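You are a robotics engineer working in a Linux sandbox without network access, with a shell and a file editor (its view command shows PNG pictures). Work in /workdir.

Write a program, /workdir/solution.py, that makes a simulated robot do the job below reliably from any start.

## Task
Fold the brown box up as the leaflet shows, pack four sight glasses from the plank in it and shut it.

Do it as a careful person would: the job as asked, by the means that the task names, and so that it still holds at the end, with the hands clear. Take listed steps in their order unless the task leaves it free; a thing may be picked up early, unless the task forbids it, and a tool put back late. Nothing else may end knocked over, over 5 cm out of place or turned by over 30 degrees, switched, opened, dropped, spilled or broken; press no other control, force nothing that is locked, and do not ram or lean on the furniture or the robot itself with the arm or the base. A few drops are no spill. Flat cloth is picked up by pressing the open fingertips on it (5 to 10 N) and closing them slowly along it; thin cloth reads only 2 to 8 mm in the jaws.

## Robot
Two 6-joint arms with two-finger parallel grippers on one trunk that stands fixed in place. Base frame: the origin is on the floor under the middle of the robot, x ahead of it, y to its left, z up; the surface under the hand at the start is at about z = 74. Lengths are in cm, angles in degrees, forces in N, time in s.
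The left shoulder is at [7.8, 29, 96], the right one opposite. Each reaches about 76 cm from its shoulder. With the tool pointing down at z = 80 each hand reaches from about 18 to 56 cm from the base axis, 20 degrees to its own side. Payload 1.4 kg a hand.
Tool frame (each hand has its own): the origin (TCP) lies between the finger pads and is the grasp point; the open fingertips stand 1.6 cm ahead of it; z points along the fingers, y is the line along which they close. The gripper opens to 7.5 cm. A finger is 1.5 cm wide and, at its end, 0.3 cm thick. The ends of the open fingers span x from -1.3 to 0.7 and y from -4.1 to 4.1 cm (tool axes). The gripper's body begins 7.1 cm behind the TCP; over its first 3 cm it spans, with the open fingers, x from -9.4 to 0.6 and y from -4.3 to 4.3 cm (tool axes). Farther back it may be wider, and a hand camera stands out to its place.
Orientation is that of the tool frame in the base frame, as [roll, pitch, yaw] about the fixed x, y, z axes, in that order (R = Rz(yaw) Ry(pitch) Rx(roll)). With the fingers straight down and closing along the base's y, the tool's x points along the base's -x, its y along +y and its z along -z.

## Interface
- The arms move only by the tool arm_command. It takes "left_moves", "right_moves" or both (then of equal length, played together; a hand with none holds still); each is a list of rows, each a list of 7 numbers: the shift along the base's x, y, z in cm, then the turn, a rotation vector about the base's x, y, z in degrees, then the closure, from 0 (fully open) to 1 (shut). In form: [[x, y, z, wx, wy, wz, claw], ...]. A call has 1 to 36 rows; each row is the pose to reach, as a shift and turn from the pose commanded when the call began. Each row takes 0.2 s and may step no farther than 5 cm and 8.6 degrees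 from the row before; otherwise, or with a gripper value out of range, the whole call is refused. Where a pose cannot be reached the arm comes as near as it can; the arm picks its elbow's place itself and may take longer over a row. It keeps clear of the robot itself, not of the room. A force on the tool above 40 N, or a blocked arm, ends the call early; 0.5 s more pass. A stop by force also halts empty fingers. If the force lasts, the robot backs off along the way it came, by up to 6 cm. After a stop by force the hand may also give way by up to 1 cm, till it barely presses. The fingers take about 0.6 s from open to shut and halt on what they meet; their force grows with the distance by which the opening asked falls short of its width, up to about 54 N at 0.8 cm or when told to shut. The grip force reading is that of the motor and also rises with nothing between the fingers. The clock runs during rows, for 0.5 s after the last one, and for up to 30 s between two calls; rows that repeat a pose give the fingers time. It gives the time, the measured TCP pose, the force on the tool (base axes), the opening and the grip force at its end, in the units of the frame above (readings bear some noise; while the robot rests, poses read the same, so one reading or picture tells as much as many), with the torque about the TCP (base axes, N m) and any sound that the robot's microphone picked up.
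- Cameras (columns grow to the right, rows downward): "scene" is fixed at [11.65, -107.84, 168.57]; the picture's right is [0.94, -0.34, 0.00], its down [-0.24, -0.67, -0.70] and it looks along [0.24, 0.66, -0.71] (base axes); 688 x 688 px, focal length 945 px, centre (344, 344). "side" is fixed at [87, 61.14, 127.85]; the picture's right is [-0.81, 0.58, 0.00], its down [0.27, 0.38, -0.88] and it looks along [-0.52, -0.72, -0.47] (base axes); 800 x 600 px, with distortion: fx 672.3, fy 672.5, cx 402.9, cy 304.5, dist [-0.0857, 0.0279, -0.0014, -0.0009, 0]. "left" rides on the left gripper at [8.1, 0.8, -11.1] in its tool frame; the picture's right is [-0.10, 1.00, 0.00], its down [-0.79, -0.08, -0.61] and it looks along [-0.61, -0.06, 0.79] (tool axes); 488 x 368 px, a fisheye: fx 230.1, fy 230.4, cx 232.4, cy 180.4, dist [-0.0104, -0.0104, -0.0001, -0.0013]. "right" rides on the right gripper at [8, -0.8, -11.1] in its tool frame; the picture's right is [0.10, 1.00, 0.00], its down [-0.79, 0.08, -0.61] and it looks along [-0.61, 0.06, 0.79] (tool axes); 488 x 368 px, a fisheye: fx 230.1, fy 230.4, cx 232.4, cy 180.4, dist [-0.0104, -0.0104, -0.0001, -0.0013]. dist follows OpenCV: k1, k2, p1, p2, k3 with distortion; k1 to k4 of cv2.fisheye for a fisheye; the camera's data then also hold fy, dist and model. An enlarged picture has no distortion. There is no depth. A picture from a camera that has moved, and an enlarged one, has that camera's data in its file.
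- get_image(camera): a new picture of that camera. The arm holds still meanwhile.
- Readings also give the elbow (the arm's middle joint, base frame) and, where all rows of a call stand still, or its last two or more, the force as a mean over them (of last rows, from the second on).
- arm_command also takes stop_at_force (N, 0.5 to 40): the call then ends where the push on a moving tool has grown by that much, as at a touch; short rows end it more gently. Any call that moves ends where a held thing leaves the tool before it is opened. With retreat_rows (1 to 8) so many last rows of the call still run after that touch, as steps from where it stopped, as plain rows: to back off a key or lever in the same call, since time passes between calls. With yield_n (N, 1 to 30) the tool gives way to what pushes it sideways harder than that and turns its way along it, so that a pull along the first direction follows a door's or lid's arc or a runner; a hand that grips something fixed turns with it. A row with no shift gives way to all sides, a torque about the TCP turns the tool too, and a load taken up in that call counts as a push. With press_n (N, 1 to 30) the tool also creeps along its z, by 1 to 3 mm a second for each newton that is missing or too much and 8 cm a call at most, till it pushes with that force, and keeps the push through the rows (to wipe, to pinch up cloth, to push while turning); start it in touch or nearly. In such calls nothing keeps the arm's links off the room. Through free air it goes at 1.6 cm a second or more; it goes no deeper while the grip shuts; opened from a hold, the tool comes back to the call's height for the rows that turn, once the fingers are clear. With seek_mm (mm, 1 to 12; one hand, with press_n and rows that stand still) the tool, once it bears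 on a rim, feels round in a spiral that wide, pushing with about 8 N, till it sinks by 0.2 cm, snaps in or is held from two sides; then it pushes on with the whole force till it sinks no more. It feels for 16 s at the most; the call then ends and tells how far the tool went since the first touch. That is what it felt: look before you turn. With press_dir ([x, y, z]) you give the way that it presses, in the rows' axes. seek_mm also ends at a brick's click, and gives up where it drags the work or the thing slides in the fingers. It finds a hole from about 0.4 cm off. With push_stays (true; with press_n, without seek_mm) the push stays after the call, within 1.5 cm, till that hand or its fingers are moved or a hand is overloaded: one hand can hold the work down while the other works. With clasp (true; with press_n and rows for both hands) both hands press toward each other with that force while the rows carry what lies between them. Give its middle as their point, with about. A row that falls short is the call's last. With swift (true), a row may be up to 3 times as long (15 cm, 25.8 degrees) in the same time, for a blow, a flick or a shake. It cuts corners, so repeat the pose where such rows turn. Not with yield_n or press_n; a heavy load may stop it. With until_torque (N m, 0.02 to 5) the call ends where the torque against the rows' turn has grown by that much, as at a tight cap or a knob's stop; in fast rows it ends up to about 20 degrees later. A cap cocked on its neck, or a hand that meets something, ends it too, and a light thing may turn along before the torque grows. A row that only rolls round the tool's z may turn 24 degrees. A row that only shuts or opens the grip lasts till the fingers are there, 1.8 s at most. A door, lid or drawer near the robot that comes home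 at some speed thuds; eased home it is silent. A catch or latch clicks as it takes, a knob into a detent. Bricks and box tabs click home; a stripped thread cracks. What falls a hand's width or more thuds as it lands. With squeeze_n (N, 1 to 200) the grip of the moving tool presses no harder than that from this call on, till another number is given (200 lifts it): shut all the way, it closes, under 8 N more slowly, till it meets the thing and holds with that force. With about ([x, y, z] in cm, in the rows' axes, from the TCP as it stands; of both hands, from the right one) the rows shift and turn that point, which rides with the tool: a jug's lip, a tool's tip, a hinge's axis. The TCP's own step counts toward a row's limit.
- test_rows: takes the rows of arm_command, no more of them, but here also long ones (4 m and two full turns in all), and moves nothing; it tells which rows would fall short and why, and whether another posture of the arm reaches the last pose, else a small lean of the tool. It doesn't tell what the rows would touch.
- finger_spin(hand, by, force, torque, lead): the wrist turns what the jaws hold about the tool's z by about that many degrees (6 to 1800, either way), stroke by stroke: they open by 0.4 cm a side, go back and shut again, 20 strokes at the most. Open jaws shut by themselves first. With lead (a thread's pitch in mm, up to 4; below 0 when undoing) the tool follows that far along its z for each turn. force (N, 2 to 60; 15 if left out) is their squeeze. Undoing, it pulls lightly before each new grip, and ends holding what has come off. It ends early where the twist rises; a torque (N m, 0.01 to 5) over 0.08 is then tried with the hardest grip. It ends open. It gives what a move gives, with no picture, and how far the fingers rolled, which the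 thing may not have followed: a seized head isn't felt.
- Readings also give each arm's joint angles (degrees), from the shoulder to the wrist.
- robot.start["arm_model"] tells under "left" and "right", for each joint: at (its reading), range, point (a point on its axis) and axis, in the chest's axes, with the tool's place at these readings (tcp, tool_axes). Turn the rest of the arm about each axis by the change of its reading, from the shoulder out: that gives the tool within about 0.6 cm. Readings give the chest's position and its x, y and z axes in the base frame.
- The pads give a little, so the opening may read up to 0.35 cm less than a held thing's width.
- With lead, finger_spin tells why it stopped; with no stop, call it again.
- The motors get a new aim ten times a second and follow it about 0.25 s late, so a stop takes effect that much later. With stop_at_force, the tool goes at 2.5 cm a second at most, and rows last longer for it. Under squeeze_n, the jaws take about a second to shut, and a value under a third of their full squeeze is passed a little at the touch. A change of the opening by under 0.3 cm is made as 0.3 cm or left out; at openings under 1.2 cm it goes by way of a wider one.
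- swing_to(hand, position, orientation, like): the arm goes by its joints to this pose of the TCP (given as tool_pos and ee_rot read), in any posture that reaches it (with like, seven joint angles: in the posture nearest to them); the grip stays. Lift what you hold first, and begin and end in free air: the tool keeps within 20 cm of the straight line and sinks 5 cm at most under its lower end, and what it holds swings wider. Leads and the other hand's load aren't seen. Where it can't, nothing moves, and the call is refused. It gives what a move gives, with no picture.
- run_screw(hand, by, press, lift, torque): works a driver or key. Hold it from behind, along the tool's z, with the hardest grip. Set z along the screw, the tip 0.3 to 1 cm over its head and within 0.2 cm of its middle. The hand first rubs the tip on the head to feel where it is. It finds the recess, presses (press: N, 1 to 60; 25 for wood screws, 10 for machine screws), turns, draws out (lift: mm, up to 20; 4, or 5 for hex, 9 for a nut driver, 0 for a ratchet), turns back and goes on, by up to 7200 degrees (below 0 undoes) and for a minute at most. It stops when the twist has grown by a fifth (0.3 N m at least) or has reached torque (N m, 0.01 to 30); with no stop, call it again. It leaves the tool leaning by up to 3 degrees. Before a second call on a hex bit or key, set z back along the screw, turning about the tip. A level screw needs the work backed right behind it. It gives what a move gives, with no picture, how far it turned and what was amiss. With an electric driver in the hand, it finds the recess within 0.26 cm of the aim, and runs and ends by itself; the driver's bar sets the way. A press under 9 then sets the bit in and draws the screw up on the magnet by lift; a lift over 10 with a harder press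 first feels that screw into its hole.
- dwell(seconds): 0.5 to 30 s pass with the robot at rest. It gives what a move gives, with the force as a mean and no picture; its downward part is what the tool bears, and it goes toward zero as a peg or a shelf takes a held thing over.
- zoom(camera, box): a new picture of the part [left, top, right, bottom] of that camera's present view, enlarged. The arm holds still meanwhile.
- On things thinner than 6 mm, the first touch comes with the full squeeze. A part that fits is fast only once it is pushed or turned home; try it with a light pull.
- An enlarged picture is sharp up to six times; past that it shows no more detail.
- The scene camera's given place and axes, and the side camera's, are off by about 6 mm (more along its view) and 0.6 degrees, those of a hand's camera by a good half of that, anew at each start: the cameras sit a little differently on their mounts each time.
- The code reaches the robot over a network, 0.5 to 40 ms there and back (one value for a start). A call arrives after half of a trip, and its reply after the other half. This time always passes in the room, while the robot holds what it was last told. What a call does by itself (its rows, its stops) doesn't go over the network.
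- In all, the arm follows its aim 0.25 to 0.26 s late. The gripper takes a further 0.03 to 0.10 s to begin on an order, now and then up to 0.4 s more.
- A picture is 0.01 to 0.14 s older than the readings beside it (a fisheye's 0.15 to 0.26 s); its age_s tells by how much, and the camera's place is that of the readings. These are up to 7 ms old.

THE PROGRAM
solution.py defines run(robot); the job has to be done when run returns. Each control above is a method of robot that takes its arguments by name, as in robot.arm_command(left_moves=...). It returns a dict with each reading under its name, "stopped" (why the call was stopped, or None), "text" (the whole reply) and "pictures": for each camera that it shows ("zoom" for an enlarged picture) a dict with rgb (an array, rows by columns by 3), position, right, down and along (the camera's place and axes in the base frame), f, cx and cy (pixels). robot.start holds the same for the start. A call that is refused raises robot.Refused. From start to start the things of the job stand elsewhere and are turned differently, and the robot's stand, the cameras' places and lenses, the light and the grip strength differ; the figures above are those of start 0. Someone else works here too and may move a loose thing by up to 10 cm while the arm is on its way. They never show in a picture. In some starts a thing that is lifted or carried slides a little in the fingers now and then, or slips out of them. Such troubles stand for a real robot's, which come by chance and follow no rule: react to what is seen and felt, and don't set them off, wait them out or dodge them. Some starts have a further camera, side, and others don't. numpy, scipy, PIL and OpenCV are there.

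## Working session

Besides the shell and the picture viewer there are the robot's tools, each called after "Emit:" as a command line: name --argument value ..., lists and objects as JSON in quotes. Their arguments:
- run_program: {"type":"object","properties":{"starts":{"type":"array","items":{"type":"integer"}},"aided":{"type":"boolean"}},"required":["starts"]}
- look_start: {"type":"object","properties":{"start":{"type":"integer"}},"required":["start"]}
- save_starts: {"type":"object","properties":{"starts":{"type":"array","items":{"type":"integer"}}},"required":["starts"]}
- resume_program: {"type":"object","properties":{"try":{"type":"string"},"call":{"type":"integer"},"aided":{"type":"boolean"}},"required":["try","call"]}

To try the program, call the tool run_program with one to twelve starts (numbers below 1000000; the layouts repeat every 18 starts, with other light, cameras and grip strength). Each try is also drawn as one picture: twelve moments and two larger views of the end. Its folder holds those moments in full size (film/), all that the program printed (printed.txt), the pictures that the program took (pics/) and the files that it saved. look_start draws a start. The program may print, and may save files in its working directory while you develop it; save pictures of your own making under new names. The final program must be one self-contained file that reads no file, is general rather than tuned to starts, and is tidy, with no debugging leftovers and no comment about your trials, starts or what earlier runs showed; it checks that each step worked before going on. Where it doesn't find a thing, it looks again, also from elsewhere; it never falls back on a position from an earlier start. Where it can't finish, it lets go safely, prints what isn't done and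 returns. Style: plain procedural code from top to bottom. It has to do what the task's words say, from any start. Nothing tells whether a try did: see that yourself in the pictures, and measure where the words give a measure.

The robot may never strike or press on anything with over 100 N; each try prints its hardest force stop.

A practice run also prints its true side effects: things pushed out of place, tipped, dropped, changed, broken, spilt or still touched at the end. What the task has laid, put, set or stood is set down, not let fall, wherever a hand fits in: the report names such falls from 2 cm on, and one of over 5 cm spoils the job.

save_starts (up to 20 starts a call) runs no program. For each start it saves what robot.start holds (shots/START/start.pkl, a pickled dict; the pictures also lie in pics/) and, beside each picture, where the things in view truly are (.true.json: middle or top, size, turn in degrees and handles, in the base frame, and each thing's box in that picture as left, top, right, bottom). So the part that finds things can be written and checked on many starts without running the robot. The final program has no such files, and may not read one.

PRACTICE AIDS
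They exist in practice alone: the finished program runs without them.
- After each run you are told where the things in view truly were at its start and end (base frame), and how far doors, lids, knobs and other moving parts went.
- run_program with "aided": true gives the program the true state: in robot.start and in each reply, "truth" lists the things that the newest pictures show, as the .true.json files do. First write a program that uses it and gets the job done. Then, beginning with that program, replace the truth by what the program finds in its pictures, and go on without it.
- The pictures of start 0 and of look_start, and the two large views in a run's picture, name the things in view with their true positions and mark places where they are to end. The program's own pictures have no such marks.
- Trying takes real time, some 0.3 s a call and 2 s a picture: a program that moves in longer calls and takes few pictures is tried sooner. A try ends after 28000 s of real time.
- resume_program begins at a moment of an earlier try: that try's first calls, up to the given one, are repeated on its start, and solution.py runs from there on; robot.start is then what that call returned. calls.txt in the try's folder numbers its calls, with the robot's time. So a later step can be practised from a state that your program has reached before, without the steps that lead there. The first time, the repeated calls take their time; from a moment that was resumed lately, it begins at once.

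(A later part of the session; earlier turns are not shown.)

```bash
cd /workdir && cat p3.py p4.py
```

```text
# ------------------------------------------------------------------------------------- planning where the arms go

def path_room(hand, q, w, card):
    """For postures: the room to the arm's own limits, the other arm, the table's things, the box, and ahead."""
    b = balls(hand, q, w)
    return np.stack([reach_room(hand, q), arm_gap(hand, q, w), (b[..., 2] - BALL_RADIUS).min(-1) - TABLE - 5,
                     (card.query(b, distance_upper_bound=8)[0] - BALL_RADIUS).min(-1),
                     58 - (b[..., 0] + BALL_RADIUS).max(-1)], -1).clip(max=2)


def go(hand, p, R, w=None):
    """Take the hand to a pose through free air, by its joints and round whatever is in the way."""
    steer_by(hand, ZERO)
    aim, card = S.aim[hand], cKDTree(in_room(S.box, FACE, FACE_PANEL))
    w = aim['w'] if w is None else w
    widest = max(w, opening(hand))
    ends = np.array([motors_for(hand, aim['p'], aim['R']), motors_for(hand, p, R)])
    ends[:, 2] = np.maximum(ends[:, 2], ELBOW_KINK + 12 - S.error[hand][2])
    room_at_ends = path_room(hand, ends, widest, card)
    chance, best, least = np.random.default_rng(0), None, np.inf
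    corners = np.linspace(*ends, 4)
    for scatter, count in ((0, 1), (8, 30), (20, 60), (35, 60), (12, 40), (6, 40)):
        routes = np.repeat([corners if scatter > 15 or best is None else best], count, 0).astype(float)
        routes[:, 1:3] += scatter * (chance.normal(size=(count, 1, 6)) + .5 * chance.normal(size=(count, 2, 6)))
        q = np.concatenate([np.linspace(routes[:, i], routes[:, i + 1], 12, axis=1) for i in range(3)], 1)
        needed = np.min([room + .1 * np.abs(q - end).max(-1)[..., None] for end, room in zip(ends, room_at_ends)], 0)
        lack = (np.minimum(needed, 2) - path_room(hand, q, widest, card)).max((1, 2)).clip(0)
        cost = norm(np.diff(routes, axis=1)).sum(1) + 300 * lack
        if cost.min() < least:
            best, least, short = routes[np.argmin(cost)], cost.min(), lack[np.argmin(cost)]
        if short < .4:
            break
    if short > 1.3 or room_at_ends[1, 1] < .3:
        raise Trouble(f'there is no free way for the {hand} hand')
    length = np.r_[0, np.cumsum(np.abs(np.diff(best, axis=0)).max(1) + 1e-6)]
    stops = np.linspace(0, length[-1], int(length[-1] / 4.5) + 2)[1:]
    q = np.array([np.interp(stops, length, joint) for joint in best.T]).T
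    move(hand, *(dict(p=p, R=R, w=w, F=ZERO, bias=np.zeros(6)) for p, R in zip(*pose_at(hand, q))), step=4.4, turn=8.4)


def hover(hand, waypoint):
    """Go to a waypoint through free air and settle on it."""
    at = waypoint.get('at', ZERO)
    go(hand, waypoint['p'] - waypoint['R'] @ at, waypoint['R'], waypoint.get('w'))
    steer_by(hand, at)
    trim(hand)


def tip_poses(waypoints):
    return (np.array([x['p'] - x['R'] @ x.get('at', ZERO) for x in waypoints]), np.array([x['R'] for x in waypoints]))


def choose(hand, waypoints_for, choices, enough=4):
    """The first choice whose waypoints leave the arm enough room, or else the roomiest."""
    rooms = []
    for choice in choices:
        waypoints = waypoints_for(choice)
        q = motors_for(hand, *tip_poses(waypoints))
        rooms.append(min(reach_room(hand, q).min(), 1.5 * arm_gap(hand, q, waypoints[0].get('w', OPEN)).min()))
    return choices[np.argmax(np.minimum(rooms, enough))]


def viewpoint(target, azimuth, height, distance, roll=0):
    """A waypoint from which the hand's camera looks at a target past the open fingers."""
    R = tool(azimuth + roll, (azimuth + 180, 90 - height))
    R = R @ rot(EY, 12)
    return dict(p=target - distance * R @ rot(EY, -12) @ UP - R @ [8, 0, -12.7], R=R, w=OPEN)


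def watch(hand, target, azimuths, heights, distances, aside=-np.inf):
    """Look at a target from the first of these places that suits the arm, the hand keeping to its own side."""
    ways = [viewpoint(target, azimuth, height, distance, roll) for distance, height, azimuth, roll
            in product(distances, heights, azimuths, (0, 45, -45, 90, -90))]
    q = motors_for(hand, *tip_poses(ways))
    off = (np.sign(BASE[hand][1]) * (balls(hand, q, OPEN)[..., 1] - target[1]))[:, BALL_LINK < 2].min(-1)
    room = path_room(hand, q, OPEN, cKDTree(in_room(S.box, FACE, FACE_PANEL))).min(-1)
    way = ways[np.argmax(np.min([reach_room(hand, q) / 2 - 1, room, (off - aside) / 3 + 2], 0))]
    go(hand, way['p'], way['R'], OPEN)


def stand_by(hand):
    """Have the idle hand watch the box from well off."""
    if hand == 'left':
        watch(hand, point(0, 0, 2), (95, 110, 125), (45, 36), (42, 48), 24)
    else:
        watch(hand, point(0, 0, 2), (245, 230, 215), (45, 37, 30), (42, 36), 14)


def park(hand):
    """Take the hand out of the other's way."""
    go(hand, BASE[hand] * [1, 1.5, 1] + [24, 0, 0], tool(180))


# -------------------------------------------------------------------------- finding the blank, calibrating the arms

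ERROR_SPREAD = np.repeat([3, 1.2, .25, .35], [6, 3, 3, 3])  # joints' offsets, the arm's place, mount's shift and turn
FREE_POSE = dict(x=3, y=3, z=3, psi=6, pitch=8, roll=8)
FINGER_POINTS = np.array([[.65, -3.9, 0], [.65, 3.9, 0]])


def find_blank():
    """Find the flat blank with the scene camera; if the arms hide it, put them aside and look again."""
    for _ in range(2):
        views = look('scene')
        tries = [fit(views, x, ON_TABLE) for x in search(views, dict(S.box, x=42, y=-12, z=0, psi=0), 34, 180)[:6]]
        box, _, sure = max(tries, key=lambda t: (t[2], cover(views, t[0])))
        if sure:
            S.box = box
            return views
        for hand in HANDS:
            park(hand)
    raise Trouble('the flat box is nowhere to be seen')


def survey_poses(hand, count):
    """Poses from which the hand's camera sees the blank, as unlike each other as can be."""
    target = point(0, -8 if hand == 'right' else 3, 0)
    ways = [viewpoint(target, azimuth, height, 27, roll) for height, azimuth, roll
            in product((75, 58, 45), range(0, 360, 30), (0, 45, -45, 90, -90))]
    q = motors_for(hand, *tip_poses(ways))
    room = np.minimum(reach_room(hand, q) - 3, path_room(hand, q, OPEN, cKDTree([ZERO])).min(-1))
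    good = list(np.flatnonzero((room >= min(2, np.sort(room)[-3 * count])) & (q[:, 1] > -25)))
    chosen = good[:1]
    while len(chosen) < count:
        chosen.append(max(good, key=lambda i: norm((q[chosen] - q[i]) * [1.5, 1, 1, 1, 1.5, .6]).min()))
    return [ways[i] for i in sorted(chosen, key=lambda i: q[i, 5])]


def fingertip_pixels(views):
    """Where the open fingers' points are in a hand's pictures: they stay grey while the background changes."""
    view, colour = views[0], blur(np.mean([np.minimum(v['colour'], .2) for v in views], 0), .5)
    p, R = view['read']
    tips = []
    for x, y in np.int32(to_pixels(view, true_camera(view['name'], view['picture'], view['read'], np.zeros(15)),
                                   p + FINGER_POINTS @ R.T)):
        patch = colour[y - 22:y + 30, x - 22:x + 22]
        grey = np.uint8(patch < (np.median(patch[:8]) + np.percentile(patch, 3)) / 2)
        labels = cv2.connectedComponents(grey)[1]
        rows, columns = np.nonzero(labels == np.argmax(np.bincount(labels[grey > 0])))
        top = rows <= rows.min() + 1
        tips.append([x - 21.5 + columns[top].mean(), y - 22 + rows.min()])
    return np.array(tips)


def solve_errors(sightings):
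    """The errors of arms and cameras, and the blank's place, that best explain how each view showed the blank."""
    names = (*HANDS, 'scene')
    firsts = {hand: next(view for view, _, _ in sightings if view['name'] == hand) for hand in HANDS}
    tips = {hand: fingertip_pixels([view for view, _, _ in sightings if view['name'] == hand]) for hand in HANDS}

    def unpack(values):
        errors = dict(zip(names, values[3:].reshape(3, 15) * ERROR_SPREAD * [[1], [1], [2.5]]))
        return dict(S.box, x=values[0], y=values[1], psi=values[2]), errors

    def misfit(values):
        box, errors = unpack(values)
        (B, origin), parts = box_frame(box), []
        for view, seen, whiten in sightings:
            position, axes = true_camera(view['name'], view['picture'], view['read'], errors[view['name']])
            Q = view['camera'][1] @ axes.T
            shown = frame_numbers(Q @ B, view['camera'][0] + Q @ (origin - position))
            parts.append(whiten @ [(shown[key] - seen[key] + 180) % 360 - 180 for key in FREE_POSE])
        for hand, view in firsts.items():
            p, R = view['read']
            camera = true_camera(hand, view['picture'], view['read'], errors[hand] * (np.arange(15) >= 9))
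            parts.append((to_pixels(view, camera, p + FINGER_POINTS @ R.T) - tips[hand]).ravel() / 1.2)
        return np.concatenate([*parts, values[3:]])

    start = np.r_[S.box['x'], S.box['y'], S.box['psi'], np.zeros(45)]
    result = least_squares(misfit, least_squares(misfit, start, max_nfev=8).x, loss='soft_l1', f_scale=2, max_nfev=12)
    return *unpack(result.x), norm(result.fun[:6 * len(sightings)].reshape(-1, 6))


def sighting(view):
    """The blank's pose as one view shows it, and the matrix that weighs a misfit of it; None if it does not."""
    for start in search([view], S.box, 7, 10)[:3]:
        box, covariance, sure = fit([view], start, FREE_POSE, (22, 14, 8, 5, 3, 3))
        if sure:
            return view, box, np.linalg.cholesky(np.linalg.inv(covariance)).T
    return None


def calibrate():
    """Look at the flat blank from many postures and work out how far the arms and cameras are from their readings."""
    for _ in range(3):
        views = find_blank()
        park('left')
        for hand in ('right', 'left'):
            for way in survey_poses(hand, 6):
                go(hand, way['p'], way['R'], OPEN)
                views += look(hand)
            if hand == 'right':
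                park(hand)
        views += look('scene')
        sightings = [found for found in map(sighting, views) if found]
        if min(sum(view['name'] == hand for view, _, _ in sightings) for hand in HANDS) < 4:
            continue
        box, errors, misfits = solve_errors(sightings)
        if np.sort(misfits)[-2] < 6:
            S.box, S.error = box, errors
            for view in views:
                view['camera'] = true_camera(view['name'], view['picture'], view['read'], errors[view['name']])
            for hand in HANDS:
                p, R = pose_at(hand, S.motors[hand])
                S.aim[hand] = dict(S.aim[hand], p=p, R=R)
            map_table(views)
            return
    raise Trouble('the arms cannot be calibrated on the flat box')


MAP_ORIGIN, MAP_STEP, MAP_SHAPE = np.array([5., -85.]), .5, (150, 270)


def map_table(views):
    """Note where the table's near edge runs and how far each spot of the table is from other things."""
    cells = np.stack([*np.indices(MAP_SHAPE) * MAP_STEP + MAP_ORIGIN[:, None, None], np.full(MAP_SHAPE, TABLE)], -1)
    free = np.zeros(MAP_SHAPE, bool)
    for view in views:
        bare = sample(cv2.erode(view['table'], np.ones((3, 3))), to_pixels(view, view['camera'], cells)) > .5
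        free |= bare & (norm(cells - view['camera'][0]) < 2.6 * (view['camera'][0][2] - TABLE))
    middle = np.abs(cells[0, :, 1] - S.box['y']) < 30
    S.edge = np.percentile(cells[np.argmax(free, 0), 0, 0][middle & free.any(0)], 20) - MAP_STEP
    free |= cKDTree(in_room(S.box, FACE, FACE_PANEL)).query(cells)[0] < 2.2
    free |= cells[..., 0] < S.edge + 1.5
    S.clear = cv2.distanceTransform(np.uint8(free), cv2.DIST_L2, 5) * MAP_STEP


def clearance(points):
    """How far points are from the other things on the table, seen from above."""
    return sample(S.clear, (points[..., 1::-1] - MAP_ORIGIN[::-1]) / MAP_STEP + .5)


def begin(robot):
    S.robot, S.reading, S.heard = robot, robot.start, ''
    S.error = {name: np.zeros(15) for name in (*HANDS, 'scene')}
    S.box = dict(x=0., y=0., z=-TABLE, psi=0., pitch=0., roll=0., **dict.fromkeys(PANELS, 0.))
    S.aim, S.sent, S.motors = {}, {}, {}
    for hand in HANDS:
        take_over(hand, OPEN)


# ------------------------------------------------------------------------------------ taking hold and moving the box

def spot(u, v, z, T=None, F=None, **more):
    """A waypoint whose place, tool axes and force are given in the box frame."""
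    B = box_frame(S.box)[0]
    return dict(p=point(u, v, z), **{key: B @ x for key, x in (('R', T), ('F', F)) if x is not None}, **more)


def finger_toward(R, way, w):
    """The fingertip that lies toward a direction, as a point of the tool."""
    return np.sign(R[:, 1] @ way) * w / 2 * EY


def outward(hand, p):
    """The azimuth from an arm's base to a point of the room."""
    return np.degrees(np.arctan2(*(p - BASE[hand])[1::-1]))


def approach(hand, waypoint_for, **unknown):
    """Hover at a waypoint that is tied to the box, look, and follow if the box is no longer where it was."""
    for _ in range(4):
        waypoint = waypoint_for()
        hover(hand, waypoint)
        see(**unknown)
        if norm(waypoint_for()['p'] - waypoint['p']) < 2:
            return
    raise Trouble('the box does not stay where it is')


def pinch(hand, u, v, turns, z=1.5, thickness=CARD, squeeze=200):
    """Take hold of a wall from above, in the first of these turns of the tool that suits the arm."""
    T = choose(hand, lambda T: [spot(u, v, height, T, w=4.5) for height in (z, 8)], turns)
    for _ in range(3):
        approach(hand, lambda: spot(u, v, 8, T, w=4.5))
        move(hand, spot(u, v, 7, T), spot(u, v, z))
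        trim(hand)
        move(hand, dict(w=0, n=7), squeeze_n=squeeze)
        show('pinch', hand)  # dev
        if thickness / 4 < opening(hand) < thickness + .5:
            return
        let_go(hand)
    raise Trouble('the fingers do not get hold of the wall')


def pinch_side(hand, s, v):
    u = s * (8.25 + 1.5 * cosd(S.box[SIDES[s]]))
    camera, leans = (270, (25, 10, 35, 0, 45)) if hand == 'right' else (90, (32, 40, 20, 48))
    pinch(hand, u, v, [tool(camera, (camera + 180, lean), (90 + 90 * s, 5)) for lean in leans], 1.4)


def pinch_front(hand, u=0, leans=(25, 15, 35, 5, 45), squeeze=200):
    pinch(hand, u, 8.35, [tool(180, (0, lean)) for lean in leans], 1.6, 3 * CARD, squeeze)


def carried(hand, states):
    """Waypoints that take the box, which the hand holds, through these states; the last becomes the box's."""
    (B, origin), aim = box_frame(S.box), S.aim[hand]
    waypoints = []
    for state in states:
        start = S.box
        for t in (1 / 3, 2 / 3, 1):
            S.box = {**start, **{key: start[key] + t * (state[key] - start[key]) for key in state}}
            waypoints.append(spot(*(aim['p'] - origin) @ B, B.T @ aim['R']))
    return waypoints


def tipped_back(box, angle):
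    """The state of a box that stood like this and is tipped about the back wall's crease."""
    B, origin = box_frame(box)
    crease = np.array([0, -8.68, CARD / 2])
    return frame_numbers(B @ rot(EX, angle), origin + B @ (crease - rot(EX, angle) @ crease))


def free_place(x, y, psi=None):
    """The place nearest to a wished one that the box can slide to without meeting anything; psi None: no turn."""
    B, origin = box_frame(S.box)
    rim = (in_room(S.box, RIM[::5], RIM_PANEL[::5]) - origin) @ B
    now = np.array([S.box['x'], S.box['y'], S.box['psi']])
    turns = [now[2]] if psi is None else psi + np.arange(-20, 31, 5)
    places = np.array([now, *product(x + np.arange(-1, 9), y + np.arange(-15, 6), turns)])
    path = np.linspace(now, places, 5)
    room = clearance(rim[rim[:, 2] < 4] @ np.swapaxes(rot(UP, path[..., 2]), -1, -2) + path[:, :, None]).min(-1)
    lack = (np.linspace(np.minimum(room[0], 2.5) - .5, 2, 5) - room).clip(0).max(0)
    off = norm((places - [x, y, now[2] if psi is None else psi]) * [1, .7, .2])
    return dict(zip(('x', 'y', 'psi'), places[np.argmin(off + 15 * lack)]))


def is_near(place, shift=2.5, turn=7):
    return np.hypot(place['x'] - S.box['x'], place['y'] - S.box['y']) < shift and abs(place['psi'] - S.box['psi']) < turn


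def drag_blank(x, y, near):
    """Slide the flat blank with the open fingertips pressed on its base."""
    for _ in range(3):
        if is_near(free_place(x, y), near):
            return
        a = outward('right', point(0, -2, 0)) - S.box['psi']
        T = choose('right', lambda T: [spot(0, -2, z, T) for z in (0, 7)],
                   [tool(270), *(tool(a + 180, (a, lean)) for lean in (15, 30, 45))])
        approach('right', lambda: spot(0, -2, 7, T, w=OPEN))
        place = free_place(x, y)
        shift = np.array([place['x'] - S.box['x'], place['y'] - S.box['y'], 0])
        land('right', point(0, -2, CARD), box_frame(S.box)[0] @ T)
        press('right', 9)
        aim = S.aim['right']
        move('right', dict(F=aim['F'] - 5 * shift / (norm(shift) + .1)), dict(p=aim['p'] + shift), step=.7)
        lift('right')
        S.box.update(place)
        see()


def shift_box(x, y, psi):
    """Slide the box by its near wall, unless it is close enough to the place."""
    if is_near(free_place(x, y, psi)):
        return
    stand_by('left')
    pinch_side('right', -1, -2)
    move('right', *carried('right', [free_place(x, y, psi)]), step=1.5, turn=4)
    trim('right')
    let_go('right')
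    see()


# ------------------------------------------------------------------------------------------------- the side walls
# The open hand stands across a crease. The inner finger pins the card down while the hand closes and rolls about
# that fingertip, so that the outer finger swings the flap up by its edge.

LEVEL = -2.2  # the roll at which one fingertip stands on the card and the other on the table


def rolled(s, roll, span, **more):
    """A waypoint that rolls the right hand about its inner fingertip, its camera staying on the side it is on."""
    R = facing(90 * np.sign(S.aim['right']['R'][:, 0] @ vector(0, 1, 0)), (90 - 90 * s, roll))
    return dict(R=R, at=finger_toward(R, vector(-s, 0, 0), span), **more)


def stand_over(s, v, mirrored=False, **unknown):
    """Hover across a side crease, with the camera toward the end of the box that suits the arm; tells which."""
    def waypoint(end, roll=5, z=7.5):
        return spot(s * 8, v * -end if mirrored else v, z, tool(90 * end, (90 - 90 * s, roll)), w=OPEN)

    end = choose('right', lambda end: [waypoint(end), waypoint(end, -5, 0), waypoint(end, 36, 2)], (-1, 1), 6)
    approach('right', lambda: waypoint(end), **unknown)
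    return end


def prise_wall(s, end):
    """Give a flat wall its first bend, by the edge of an ear."""
    hand, out, newtons, roll = 'right', vector(s, 0, 0), 24, LEVEL - 3
    way = rolled(s, roll, -OPEN)
    land(hand, point(s * 13, end * 11.3, 0), way['R'], way['at'])
    press(hand, 7, 2)
    move(hand, dict(F=S.aim[hand]['F'] + 4 * out), dict(p=S.aim[hand]['p'] - 1.4 * out), step=.3)
    press(hand, newtons)
    while roll < LEVEL + 6 and load_centre(hand) @ out > 1.5:
        roll += .6
        move(hand, rolled(s, roll, -OPEN, F=keep_pressing(hand, newtons)))
    steer_by(hand, ZERO)
    while S.aim[hand]['w'] > 5.6 and grip(hand) < 11:
        move(hand, dict(w=S.aim[hand]['w'] - .35, F=keep_pressing(hand, newtons)), squeeze_n=200)
    steer_by(hand, rolled(s, 0, opening(hand) + .6)['at'])
    S.aim[hand]['w'] = 0.
    text = f'prise level {roll:.1f} w {opening(hand)} g {grip(hand)}'  # dev
    for more, push in ((11, 4), (22, 4), (33, 0)):
        way = rolled(s, roll + more, opening(hand) + .4, F=keep_pressing(hand, newtons) + push * out)
        through = move(hand, way, turn=6, squeeze_n=14)
        text += f' {opening(hand)}/{force(hand)[2]:.0f}'  # dev
        if not through or opening(hand) < 4:
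            break
    print(text)  # dev


def bend_wall(s, end, deepest):
    """Bend a wall that stands off the table farther, well past upright if it stands high enough to be pushed over."""
    hand, angle, newtons, roll = 'right', S.box[SIDES[s]], 21, 36
    gap = min(4.5, 6.5 - 4.23 * cosd(angle))
    way = rolled(s, 0, OPEN + .6)
    land(hand, point(s * (7.95 - gap), 2 * end, CARD), way['R'], way['at'])
    press(hand, newtons)
    while S.aim[hand]['w'] > gap + .6 and grip(hand) < 7:
        w = S.aim[hand]['w'] - .35
        move(hand, rolled(s, 0, w + .6, w=w, F=keep_pressing(hand, newtons)))
    S.aim[hand]['w'] = 0.
    text = f'bend {angle:.0f} gap {gap:.1f} w {opening(hand)}'  # dev
    for step, push in ((10, 5), (23, 0), (roll, 0)):
        way = rolled(s, step, opening(hand) + .2, F=keep_pressing(hand, newtons) + vector(s * push, 0, 0))
        if not move(hand, way, turn=5, squeeze_n=12):
            return
        text += f' {opening(hand)}/{force(hand)[2]:.0f}'  # dev
    if angle > 20:
        S.aim[hand]['w'], least = opening(hand), (gap - .4) * sind(deepest) / sind(deepest - roll - 2)
        for w in np.linspace(opening(hand), least, max(2, int((opening(hand) - least) / .45) + 1))[1:]:
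            if not move(hand, rolled(s, roll, w + .6, F=keep_pressing(hand, newtons), w=w, n=2), squeeze_n=35):
                return
            text += f' {opening(hand)}/{force(hand)[2]:.0f}'  # dev
        wait(8)
    print(text, end=' '), peek('held')  # dev


def raise_wall(s):
    name, deepest = SIDES[s], 150
    for _ in range(12):
        flat = S.box[name] < 6
        if flat and s < 0:
            drag_blank(max(27, S.edge + 2.5) + 13 * cosd(S.box['psi']) + 11.3 * abs(sind(S.box['psi'])), -18, 2)
        else:
            drag_blank(max(38 + s, S.edge + 10), -18, 3.5)
        end = stand_over(s, -11 if flat else -3, True, spread={name: 15}, ranges={name: range(0, 100, 7)})
        if S.box[name] > 76 - (deepest - 150) / 2:
            return
        if S.box[name] < 6:
            prise_wall(s, end)
        else:
            bend_wall(s, end, deepest)
            deepest += 5 * (S.box[name] > 50)
        S.aim['right']['w'] = opening('right')
        move('right', rolled(s, 18, OPEN + .6, F=6 * UP, n=4, w=OPEN),
             rolled(s, 10, OPEN + .6, F=ZERO, p=S.aim['right']['p'] + 6.5 * UP), squeeze_n=200)
        see({name: 15}, {name: range(0, 100, 7)})
    raise Trouble(f'the {name} side wall does not stand')


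def raise_side_walls():
    stand_by('left')
    raise_wall(-1)
    shift_box(max(39.5, S.edge + 10), -18, -3)
    stand_by('left')
    raise_wall(1)
```

```bash
cd /workdir && cat p5.py p6.py
```

```text
# ------------------------------------------------------------------------------------------- the ears and the front

def sweep_ear(hand, s, end):
    """Swing an ear in with the pad of an open finger; s tells the side wall, end is 1 at the front, -1 at the back."""
    camera, w = (270 if hand == 'right' else 90), 3.6

    def waypoint(T, angle, z=1.3, off=0):
        normal = np.array([s * cosd(angle), end * sind(angle), 0])
        behind = off + 1.2 * abs(sind(angle)) + .7 * max(0, -cosd(angle))
        u, v, _ = 4.1 * np.array([-s * sind(angle), end * cosd(angle), 0]) + behind * normal
        return spot(s * 8.55 + u, end * 8.33 + v, z, T, np.interp(angle, (0, 15, 155), (0, 1.5, 4)) * normal,
                    w=w, at=finger_toward(T, s * EX, w))

    leans = (8, 18, 28, 0) if end * sind(camera) < 0 else (33, 40, 26)
    T = choose(hand, lambda T: [waypoint(T, angle) for angle in (0, 75, 150)],
               [tool(camera - yaw, (camera + 180, lean), (90 + 90 * s, 8)) for yaw in (0, 10, 20) for lean in leans])
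    hover(hand, waypoint(T, 0, 7, 1.5))
    move(hand, waypoint(T, 0, 1.3, 1.8), *(waypoint(T, angle) for angle in range(0, 151, 15)), step=1)
    show('ear', hand), peek('bent')  # dev
    move(hand, waypoint(T, 110), waypoint(T, 95, 7.5), step=2)
    S.box[f"{SIDES[s]} {'front' if end > 0 else 'back'} ear"] = 83.


def turn_ears_in():
    shift_box(max(38, S.edge + 9), -17, -3)
    stand_by('right')
    pinch_side('left', -1, 6)
    for s, end in ((1, 1), (1, -1), (-1, -1)):
        sweep_ear('right', s, end)
    let_go('left')
    stand_by('left')
    pinch_side('right', 1, -4)
    sweep_ear('left', -1, 1)
    stand_by('left')
    let_go('right')
    see()


def fold_front():
    """Tip the box back, get a finger under the inner wall, and roll it up, over and down between the side walls."""
    hand, flat = 'left', dict(S.box)

    def waypoint(v, z, lean=45, w=0., Fv=0, Fz=0):
        return spot(1, v, z, tool(180, (0, side), (270, lean)), (0, Fv, Fz), w=w, at=-w / 2 * EY)

    def arc(angle, push):
        return dict(waypoint(8.65 + 7 * cosd(angle), 7 * sind(angle), 45, 0, push * sind(angle), -push * cosd(angle)), n=3)

    pinch_side('right', 1, -4)
    flat = dict(S.box)
    side = choose(hand, lambda lean: [spot(1, v, z, tool(180, (0, lean), (270, tilt)), w=0)
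                                      for v, z, tilt in ((20.5, 3.8, 45), (6, 7, 30), (8, 1.2, 0))], (20, 28, 36, 12))
    up = carried('right', [tipped_back(flat, 18)])
    down = [dict(carried('right', [tipped_back(flat, angle)])[-1], n=3) for angle in (12, 6, 0)]
    hover(hand, waypoint(21.5, 10))
    move('right', *up, turn=3)
    move(hand, waypoint(20.5, 3.9))
    trim(hand)
    move(hand, waypoint(15, 3.5), step=1)
    peek('under')  # dev
    move_hands({hand: [arc(angle, 2) for angle in (34, 44, 54)], 'right': down})
    move(hand, *(arc(angle, 3) for angle in (66, 78, 90)), step=.8)
    peek('90'), show('', hand)  # dev
    move(hand, waypoint(6.8, 7.7, 38, 4.2, 3, 3), waypoint(5.6, 6.6, 30, 4, 4, 4), step=.6, turn=4)
    peek('over'), show('', hand)  # dev
    move('right', dict(w=3., n=3))
    for way in ((5.2, 5.4, 25, 3.6, 3, 7), (5.2, 4.5, 20, 3.4, 4, 9), (5.6, 3.3, 14, 3.3, 0, 4),
                (5.9, 1.7, 4, 3, 0, 3), (6.4, 1.3, 0, 2.1, 2, 3)):
        move(hand, waypoint(*way), step=.6, turn=4)
        peek(str(way[:2])), show('', hand)  # dev
    move(hand, spot(1, 8.1, 1.3, F=ZERO, w=0., at=ZERO, n=5), dict(n=3), squeeze_n=200)
    peek('shut'), show('', hand)  # dev
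    lift('right')
    let_go(hand)
    S.box.update({name: 90. for name in PANELS if name.endswith('front ear')}, front=90., top=75., inner=105.,
                 far=88., near=88.)
    stand_by('right')
    see()


def click_tabs():
    """Press the front wall's ridge down while the other hand squeezes the inner wall's tabs into their slots."""
    S.heard = ''
    shift_box(max(38, S.edge + 10), -14, -5)
    stand_by('right')
    pinch_front('left', -4.3, (33, 38), 6)
    T = choose('right', lambda T: [spot(6.5, 7.9, z, T, w=0) for z in (4.3, 7)],
               [tool(270, (90, lean), (180, side)) for side, lean in product((10, 18), (2, 10, 18, 26))])
    hover('right', spot(6.5, 7.9, 7, T, w=0.))
    move('right', spot(6.5, 7.9, 5.4))
    touch_down('right')
    press('right', 19)
    for squeeze in (15, 40, 40):
        move('left', dict(w=1.6, n=3))
        move('left', dict(w=0., n=6), squeeze_n=squeeze)
        peek(f'sq {squeeze}'), show('', 'right')  # dev
        if S.heard.count('click') >= 2 and squeeze > 15:
            break
    lift('right')
    stand_by('right')
    let_go('left')
    if S.heard.count('click') < 2:
        raise Trouble('the tabs of the inner wall have not clicked home')
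    S.box.update(top=88., inner=92.)


# ------------------------------------------------------------------------------------- the lid's wings and its tuck

FLAPS = {  # where the fingertips take a flap in the flat drawing, how far it is rolled, the tool's camera and heading
    'far wing': (10, -25.35, 120, ((180, 90), (165, 75))),
    'near wing': (-10, -25.35, 120, ((0, 90), (345, 75), (155, 65), (140, 50))),
    'tuck': (0, -30.85, 112, ((145, 55), (135, 45)))}
PROPPED = dict(x=1, y=1, z=.7, psi=3, pitch=3, roll=3, back=3, lid=2)


def propped(stance):
    """The box frame for a stance: the place x, y, z of the front wall's foot, then psi and pitch."""
    B = rot(UP, stance[..., 3]) @ rot(EX, -stance[..., 4])
    return B, stance[..., :3] + TABLE * UP - 8.8 * B[..., 1]


def at_flap(name, T, angle, back=0, **more):
    """A waypoint that takes a flap by its faces, or stands back from that."""
    R, t = panel_frames(dict(S.box, **{name: angle}))[name]
    return dict(p=t + R @ ([*FLAPS[name][:2], CARD / 2] - back * T[:, 2]), R=R @ T, **more)


def best_stance(name):
    """The stance of the tray in the left hand, and the right tool's turn, that leave most room to roll a flap."""
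    (B0, origin0), most = box_frame(S.box), FLAPS[name][2]
    card = (in_room(S.box, RIM[::12], RIM_PANEL[::12]) - origin0) @ B0

    def merit(stances, T):
        B, origin = propped(stances)
        rooms = []
        for hand, waypoints in (('left', [S.aim['left']]), ('right', [at_flap(name, T, *x) for x in (
                (0, 5.5), (0, 0), (most / 2, 0), (.75 * most, 0), (most, 0), (60, 5.5))])):
            p, R = tip_poses(waypoints)
            q = motors_for(hand, origin[:, None] + (p - origin0) @ B0 @ np.swapaxes(B, 1, 2), B[:, None] @ B0.T @ R)
            rooms.append(reach_room(hand, q).min(1))
            if hand == 'left':
                body = balls(hand, q[:, 0], 1)[:, 16:, 2] - BALL_RADIUS[16:]
                rooms.append(3 * (body.min(1) - TABLE - 2.5))
        points = origin[:, None] + card @ np.swapaxes(B, 1, 2)
        beside = np.where(points[..., 2] < TABLE + 4, clearance(points), S.edge + 38 - points[..., 0])
        rooms += [4 * (beside.min(1) - .5), 1.5 * shelf_gap(points).min(1)]
        return np.min(rooms, 0)

    chance, found = np.random.default_rng(0), []
    for (camera, heading), z in product(FLAPS[name][3], (.3, 5.5)):
        T = tool(camera, (heading, 90))
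        low, high = np.array([(34, -20, z, -65, 22), (54, 2 + z, z, 10, 55)])
        stances = chance.uniform(low, high, (500, 5))
        for scatter in (.08, .04, .02):
            best = stances[np.argsort(-merit(stances, T))[:8]]
            stances = np.clip(best + scatter * (high - low) * chance.normal(size=(20, 8, 5)), low, high).reshape(-1, 5)
        room = merit(best[:1], T)[0]
        found.append((min(room, 4.5) - z / 2.5 + room / 50, best[0], T, room))
    print(name, max(found, key=lambda f: f[0])[3].round(1), max(found, key=lambda f: f[0])[1].round(0), max(found, key=lambda f: f[0])[2][:, 0].round(1))  # dev
    return max(found, key=lambda f: f[0])[1:3]


def take_stance(stance):
    """Move the tray in the left hand to a stance, with the lid well off the table on the way."""
    now = np.array([*point(0, 8.8, -0) - TABLE * UP, S.box['psi'], S.box['pitch']])
    up, over = now.copy(), stance.copy()
    up[2] = over[2] = max(now[2], stance[2], .6)
    up[4], over[4] = max(now[4], 22), max(stance[4], 22)
    move('left', *carried('left', [frame_numbers(*propped(x)) for x in (up, over, stance)]), step=2.5, turn=6)
    trim('left')


def crease_flap(name):
    """Take a flap of the raised lid by its faces and roll it about its crease."""
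    hand, most = 'right', FLAPS[name][2]
    stance, T = best_stance(name)
    take_stance(stance)
    watch(hand, at_flap(name, T, 0)['p'], range(180, 300, 20), (35, 50, 20), (22, 28))
    see(PROPPED, cameras=(*HANDS, 'scene'))
    hover(hand, at_flap(name, T, 0, 5.5, w=7.))
    move(hand, at_flap(name, T, 0), step=1.5)
    trim(hand)
    move(hand, dict(w=0., n=7), squeeze_n=25)
    show(name, hand)  # dev
    move(hand, *(at_flap(name, T, angle) for angle in np.linspace(0, most, 9)[1:]), turn=6)
    peek('rolled')  # dev
    move(hand, *(at_flap(name, T, angle) for angle in (97, 79, 61)))
    move(hand, dict(w=2.5, n=3), at_flap(name, T, 61, 5.5))
    S.box[name] = 56.
    park(hand)


def crease_lid():
    """The left hand props the tray on its front edge, lid up, where the right hand can roll the lid's flaps."""
    place = free_place(max(38, S.edge + 11), -12, -8)
    pinch_front('left')
    park('right')
    for name in FLAPS:
        crease_flap(name)
    foot = [place['x'], place['y'], 0] + 8.8 * rot(UP, place['psi'])[:, 1]
    take_stance(np.array([*foot, place['psi'], 0]))
    let_go('left')
    S.box.update(z=0., pitch=0., roll=0., back=0., lid=0.)
    stand_by('left')


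def flatten_wing(s):
    """Press a creased wing over flat on the lid, so that it springs back no farther than upright."""
    hand, name, newtons = 'right', SIDES[s] + ' wing', 22
    stand_over(s, -22, spread={name: 10})
    way = rolled(s, 10, OPEN)
    land(hand, point(s * 3.3, -22, CARD), way['R'], way['at'], 5)
    press(hand, newtons)
    for push, part in ((3, ((6.4, 19), (5.3, 30))), (0, ((4.1, 36), (3.2, 36))), (0, ((2.6, 31), (2.1, 19), (2, 5)))):
        F = keep_pressing(hand, newtons) + vector(s * push, 0, 0)
        if not move(hand, *(rolled(s, roll, w, w=w, F=F, n=2) for w, roll in part), squeeze_n=30):
            break
    wait(1.5)
    peek('held')  # dev
    move(hand, rolled(s, 30, 3, w=3., F=8 * UP, n=2), rolled(s, 30, OPEN, w=OPEN, n=4),
         dict(p=S.aim[hand]['p'] + 7 * UP, F=ZERO), squeeze_n=200)
    S.box[name] = 95.


def bend_back_wall():
    """Tip the tray back over its back wall, which stays raised a little afterwards."""
    pinch_front('right')
    flat = dict(S.box)
    move('right', *carried('right', [tipped_back(flat, angle) for angle in (27, 54, 80)]), turn=6)
    peek('pitched')  # dev
    move('right', *carried('right', [tipped_back(flat, angle) for angle in (54, 27, 0)]), turn=7)
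    let_go('right')
    S.box['back'] = 24.
    stand_by('right')
    see(dict(back=10, lid=4))


# -------------------------------------------------------------------------------------------------------- packing

PLACES = np.array([(3.3, -3.4), (-3.3, -3.4), (3.3, 3.1), (-3.3, 3.1)])
GRASP_HEIGHT = .55  # of the fingertips over what a glass stands on


def in_box_frame(points):
    B, origin = box_frame(S.box)
    return (np.reshape(points, (-1, 3)) - origin) @ B


def survey_glasses():
    """Where the glasses stand that are in the box, and where the others do."""
    watch('left', point(0, 6, 2), (110, 125, 140, 95), (65, 55), (36, 42))
    views = see(dict(back=5), cameras=(*HANDS, 'scene'))
    inside = [g for g in find_glasses(views, CARD) if np.abs(in_box_frame(g)[0, :2]).max() < 7]
    outside = [g for g in find_glasses(views, PLANK_HEIGHT) if np.abs(in_box_frame(g)[0, :2]).max() > 9.5]
    print('glasses', in_box_frame(inside)[:, :2].round(1).tolist(), np.round(outside, 1).tolist())  # dev
    return inside, outside


def at_glass(hand, foot, lean, height=0, **more):
    """A waypoint at which the hand holds a glass that stands at this foot, or above that."""
    a = outward(hand, foot)
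    return dict(p=foot + (GRASP_HEIGHT + height) * UP, R=tool(a + 180, (a, lean)), **more)


def way_of_carrying(foot, goal):
    """The hand and the lean of its fingers that suit both a glass and its place in the box."""
    card = in_room(S.box, FACE, FACE_PANEL)
    card = cKDTree(card[card[:, 2] > TABLE + 1])
    options = list(product(range(8, 56, 4), HANDS))

    def room(lean, hand):
        q = motors_for(hand, *tip_poses([at_glass(hand, p, lean, height) for p in (foot, goal) for height in (0, 8)]))
        gap = (card.query(balls(hand, q, 6))[0] - BALL_RADIUS).min()
        return min(reach_room(hand, q).min(), 4 * gap, 3) - lean / 100

    print([f'{h[0]}{l}:{room(l,h):.1f}' for l, h in sorted(options, key=lambda o: -room(*o))[:1]], end=' ')  # dev
    return max(options, key=lambda option: room(*option))


def glass_near(hand, foot):
    """The foot of the glass that the hand's camera sees nearest to a place, if there is one close by."""
    view, = look(hand)
    around = rot(UP, np.arange(0, 360, 20))[:, :, 0] * (GLASS_RADIUS + .6)
    for floor in (PLANK_HEIGHT, CARD, 0):
        found = [g - GLASS_HEIGHT / 2 * UP for g in find_glasses([view], floor) if norm(g - foot) < 4]
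        for g in found:
            packed = np.abs(in_box_frame(g)[0, :2]).max() < 8
            on_table = sample(view['table'], to_pixels(view, view['camera'], g + around)).mean() > .35
            if floor == (CARD if packed else 0 if on_table else PLANK_HEIGHT):
                return g
    return None


def holds_glass(hand):
    return 4.4 < opening(hand) < 5.8 and grip(hand) > 8


def carry_glass(foot, place):
    """Take one glass to a place in the box; gives up quietly if the glass is gone or gets lost."""
    lean, hand = way_of_carrying(foot, point(*place, CARD))
    stand_by(OTHER[hand])
    for _ in range(3):
        hover(hand, at_glass(hand, foot, lean, 7, w=OPEN))
        expected, foot = foot, glass_near(hand, foot)
        if foot is None:
            return
        if norm(foot - expected) < 1.5:
            break
    glass_truth(foot)  # dev
    move(hand, at_glass(hand, foot, lean, 3))
    trim(hand)
    move(hand, at_glass(hand, foot, lean), step=1.5)
    trim(hand, 1)
    move(hand, dict(w=0., n=7), squeeze_n=25)
    show('glass', hand)  # dev
    if holds_glass(hand):
        move(hand, at_glass(hand, foot, lean, 7))
    if holds_glass(hand):
        hover(hand, at_glass(hand, point(*place, CARD), lean, 7))
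    if holds_glass(hand):
        move(hand, at_glass(hand, point(*place, CARD), lean, 2.5))
        trim(hand)
        move(hand, at_glass(hand, point(*place, CARD), lean), step=.8)
        show('set', hand)  # dev
    let_go(hand, 6.2)


def pack_glasses():
    for _ in range(12):
        inside, outside = survey_glasses()
        packed = in_box_frame(inside)[:, :2]
        if len(packed) >= 4:
            return
        free = [place for place in PLACES if (norm(packed - place) > 2 * GLASS_RADIUS + .3).all()]
        if free and outside:
            carry_glass(min(outside, key=lambda g: norm(g - BASE['left'])) - GLASS_HEIGHT / 2 * UP, free[0])
    raise Trouble('the four glasses are not all in the box')


# ------------------------------------------------------------------------------------------------ shutting the lid

def on_lid(angle, distance, T):
    """A waypoint on the outer face of the lid, at this angle to the upright back wall."""
    return spot(0, -8.68 + distance * sind(angle) - .25 * cosd(angle),
                4.5 + distance * cosd(angle) + .25 * sind(angle), T)


def shut_lid():
    stop, guide = tool(180, (270, 50)), tool(180, (270, 30))
    stand_by('right')
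    approach('left', lambda: spot(0, 12, 8, stop, w=0.), spread=dict(back=5))
    move('left', spot(0, 11, 3.6))
    trim('left')
    move('left', spot(0, 9, 3.6), step=1)
    trim('left')
    hover('right', spot(0, -35, 10, tool(150, (60, 55)), w=0.))
    move('right', spot(0, -33, 2.2))
    trim('right')
    move('right', spot(0, -27.5, 2.2), spot(0, -27, 6), spot(0, -23, 10), spot(0, -15, 9), step=1.5)
    peek('55')  # dev
    move('right', spot(0, -11, 7.5, tool(165, (75, 45))), spot(0, -9, 7.5), step=1)
    trim('right', 1)
    peek('up'), show('', 'right')  # dev
    for angle, distance in ((20, 4), (40, 5.5), (55, 7.5), (68, 9.5), (76, 10)):
        move('right', on_lid(angle, distance, tool(165, (75, 45 - angle / 4))), step=.7)
        trim('right', 1)
        peek(f'L{angle}'), show('', 'right')  # dev
        if norm(force('right')) > 14:
            raise Trouble('the lid jams')
    move('left', spot(0, 12, 4), spot(0, 11.5, 7.5, guide))
    trim('left')
    move('left', spot(0, 9.5, 7.4), spot(0, 8.5, 6.5), spot(0, 7.3, 6.1), step=.5)
    trim('left', 1)
    peek('guided'), show('', 'left')  # dev
    T = tool(165, (75, 26))
    move_hands({'left': [spot(0, 7.3, 5.3, n=4), spot(0, 7.7, 5.1, n=3)],
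                'right': [dict(on_lid(80, 10.2, T), n=4), dict(on_lid(84, 10.4, T), n=3)]})
    peek('entered'), show('', 'left'), show('', 'right')  # dev
    move('left', spot(0, 11, 6), spot(0, 13, 8), step=1)
    move('right', on_lid(90, 11.6, T), step=.4)
    press('right', 12, 2)
    peek('pressed'), show('', 'right')  # dev
    wait(10)
    lift('right', 14)
    S.box.update({name: 90. for name in PANELS if name != 'base'})
    for hand in HANDS:
        stand_by(hand)
    see()
```

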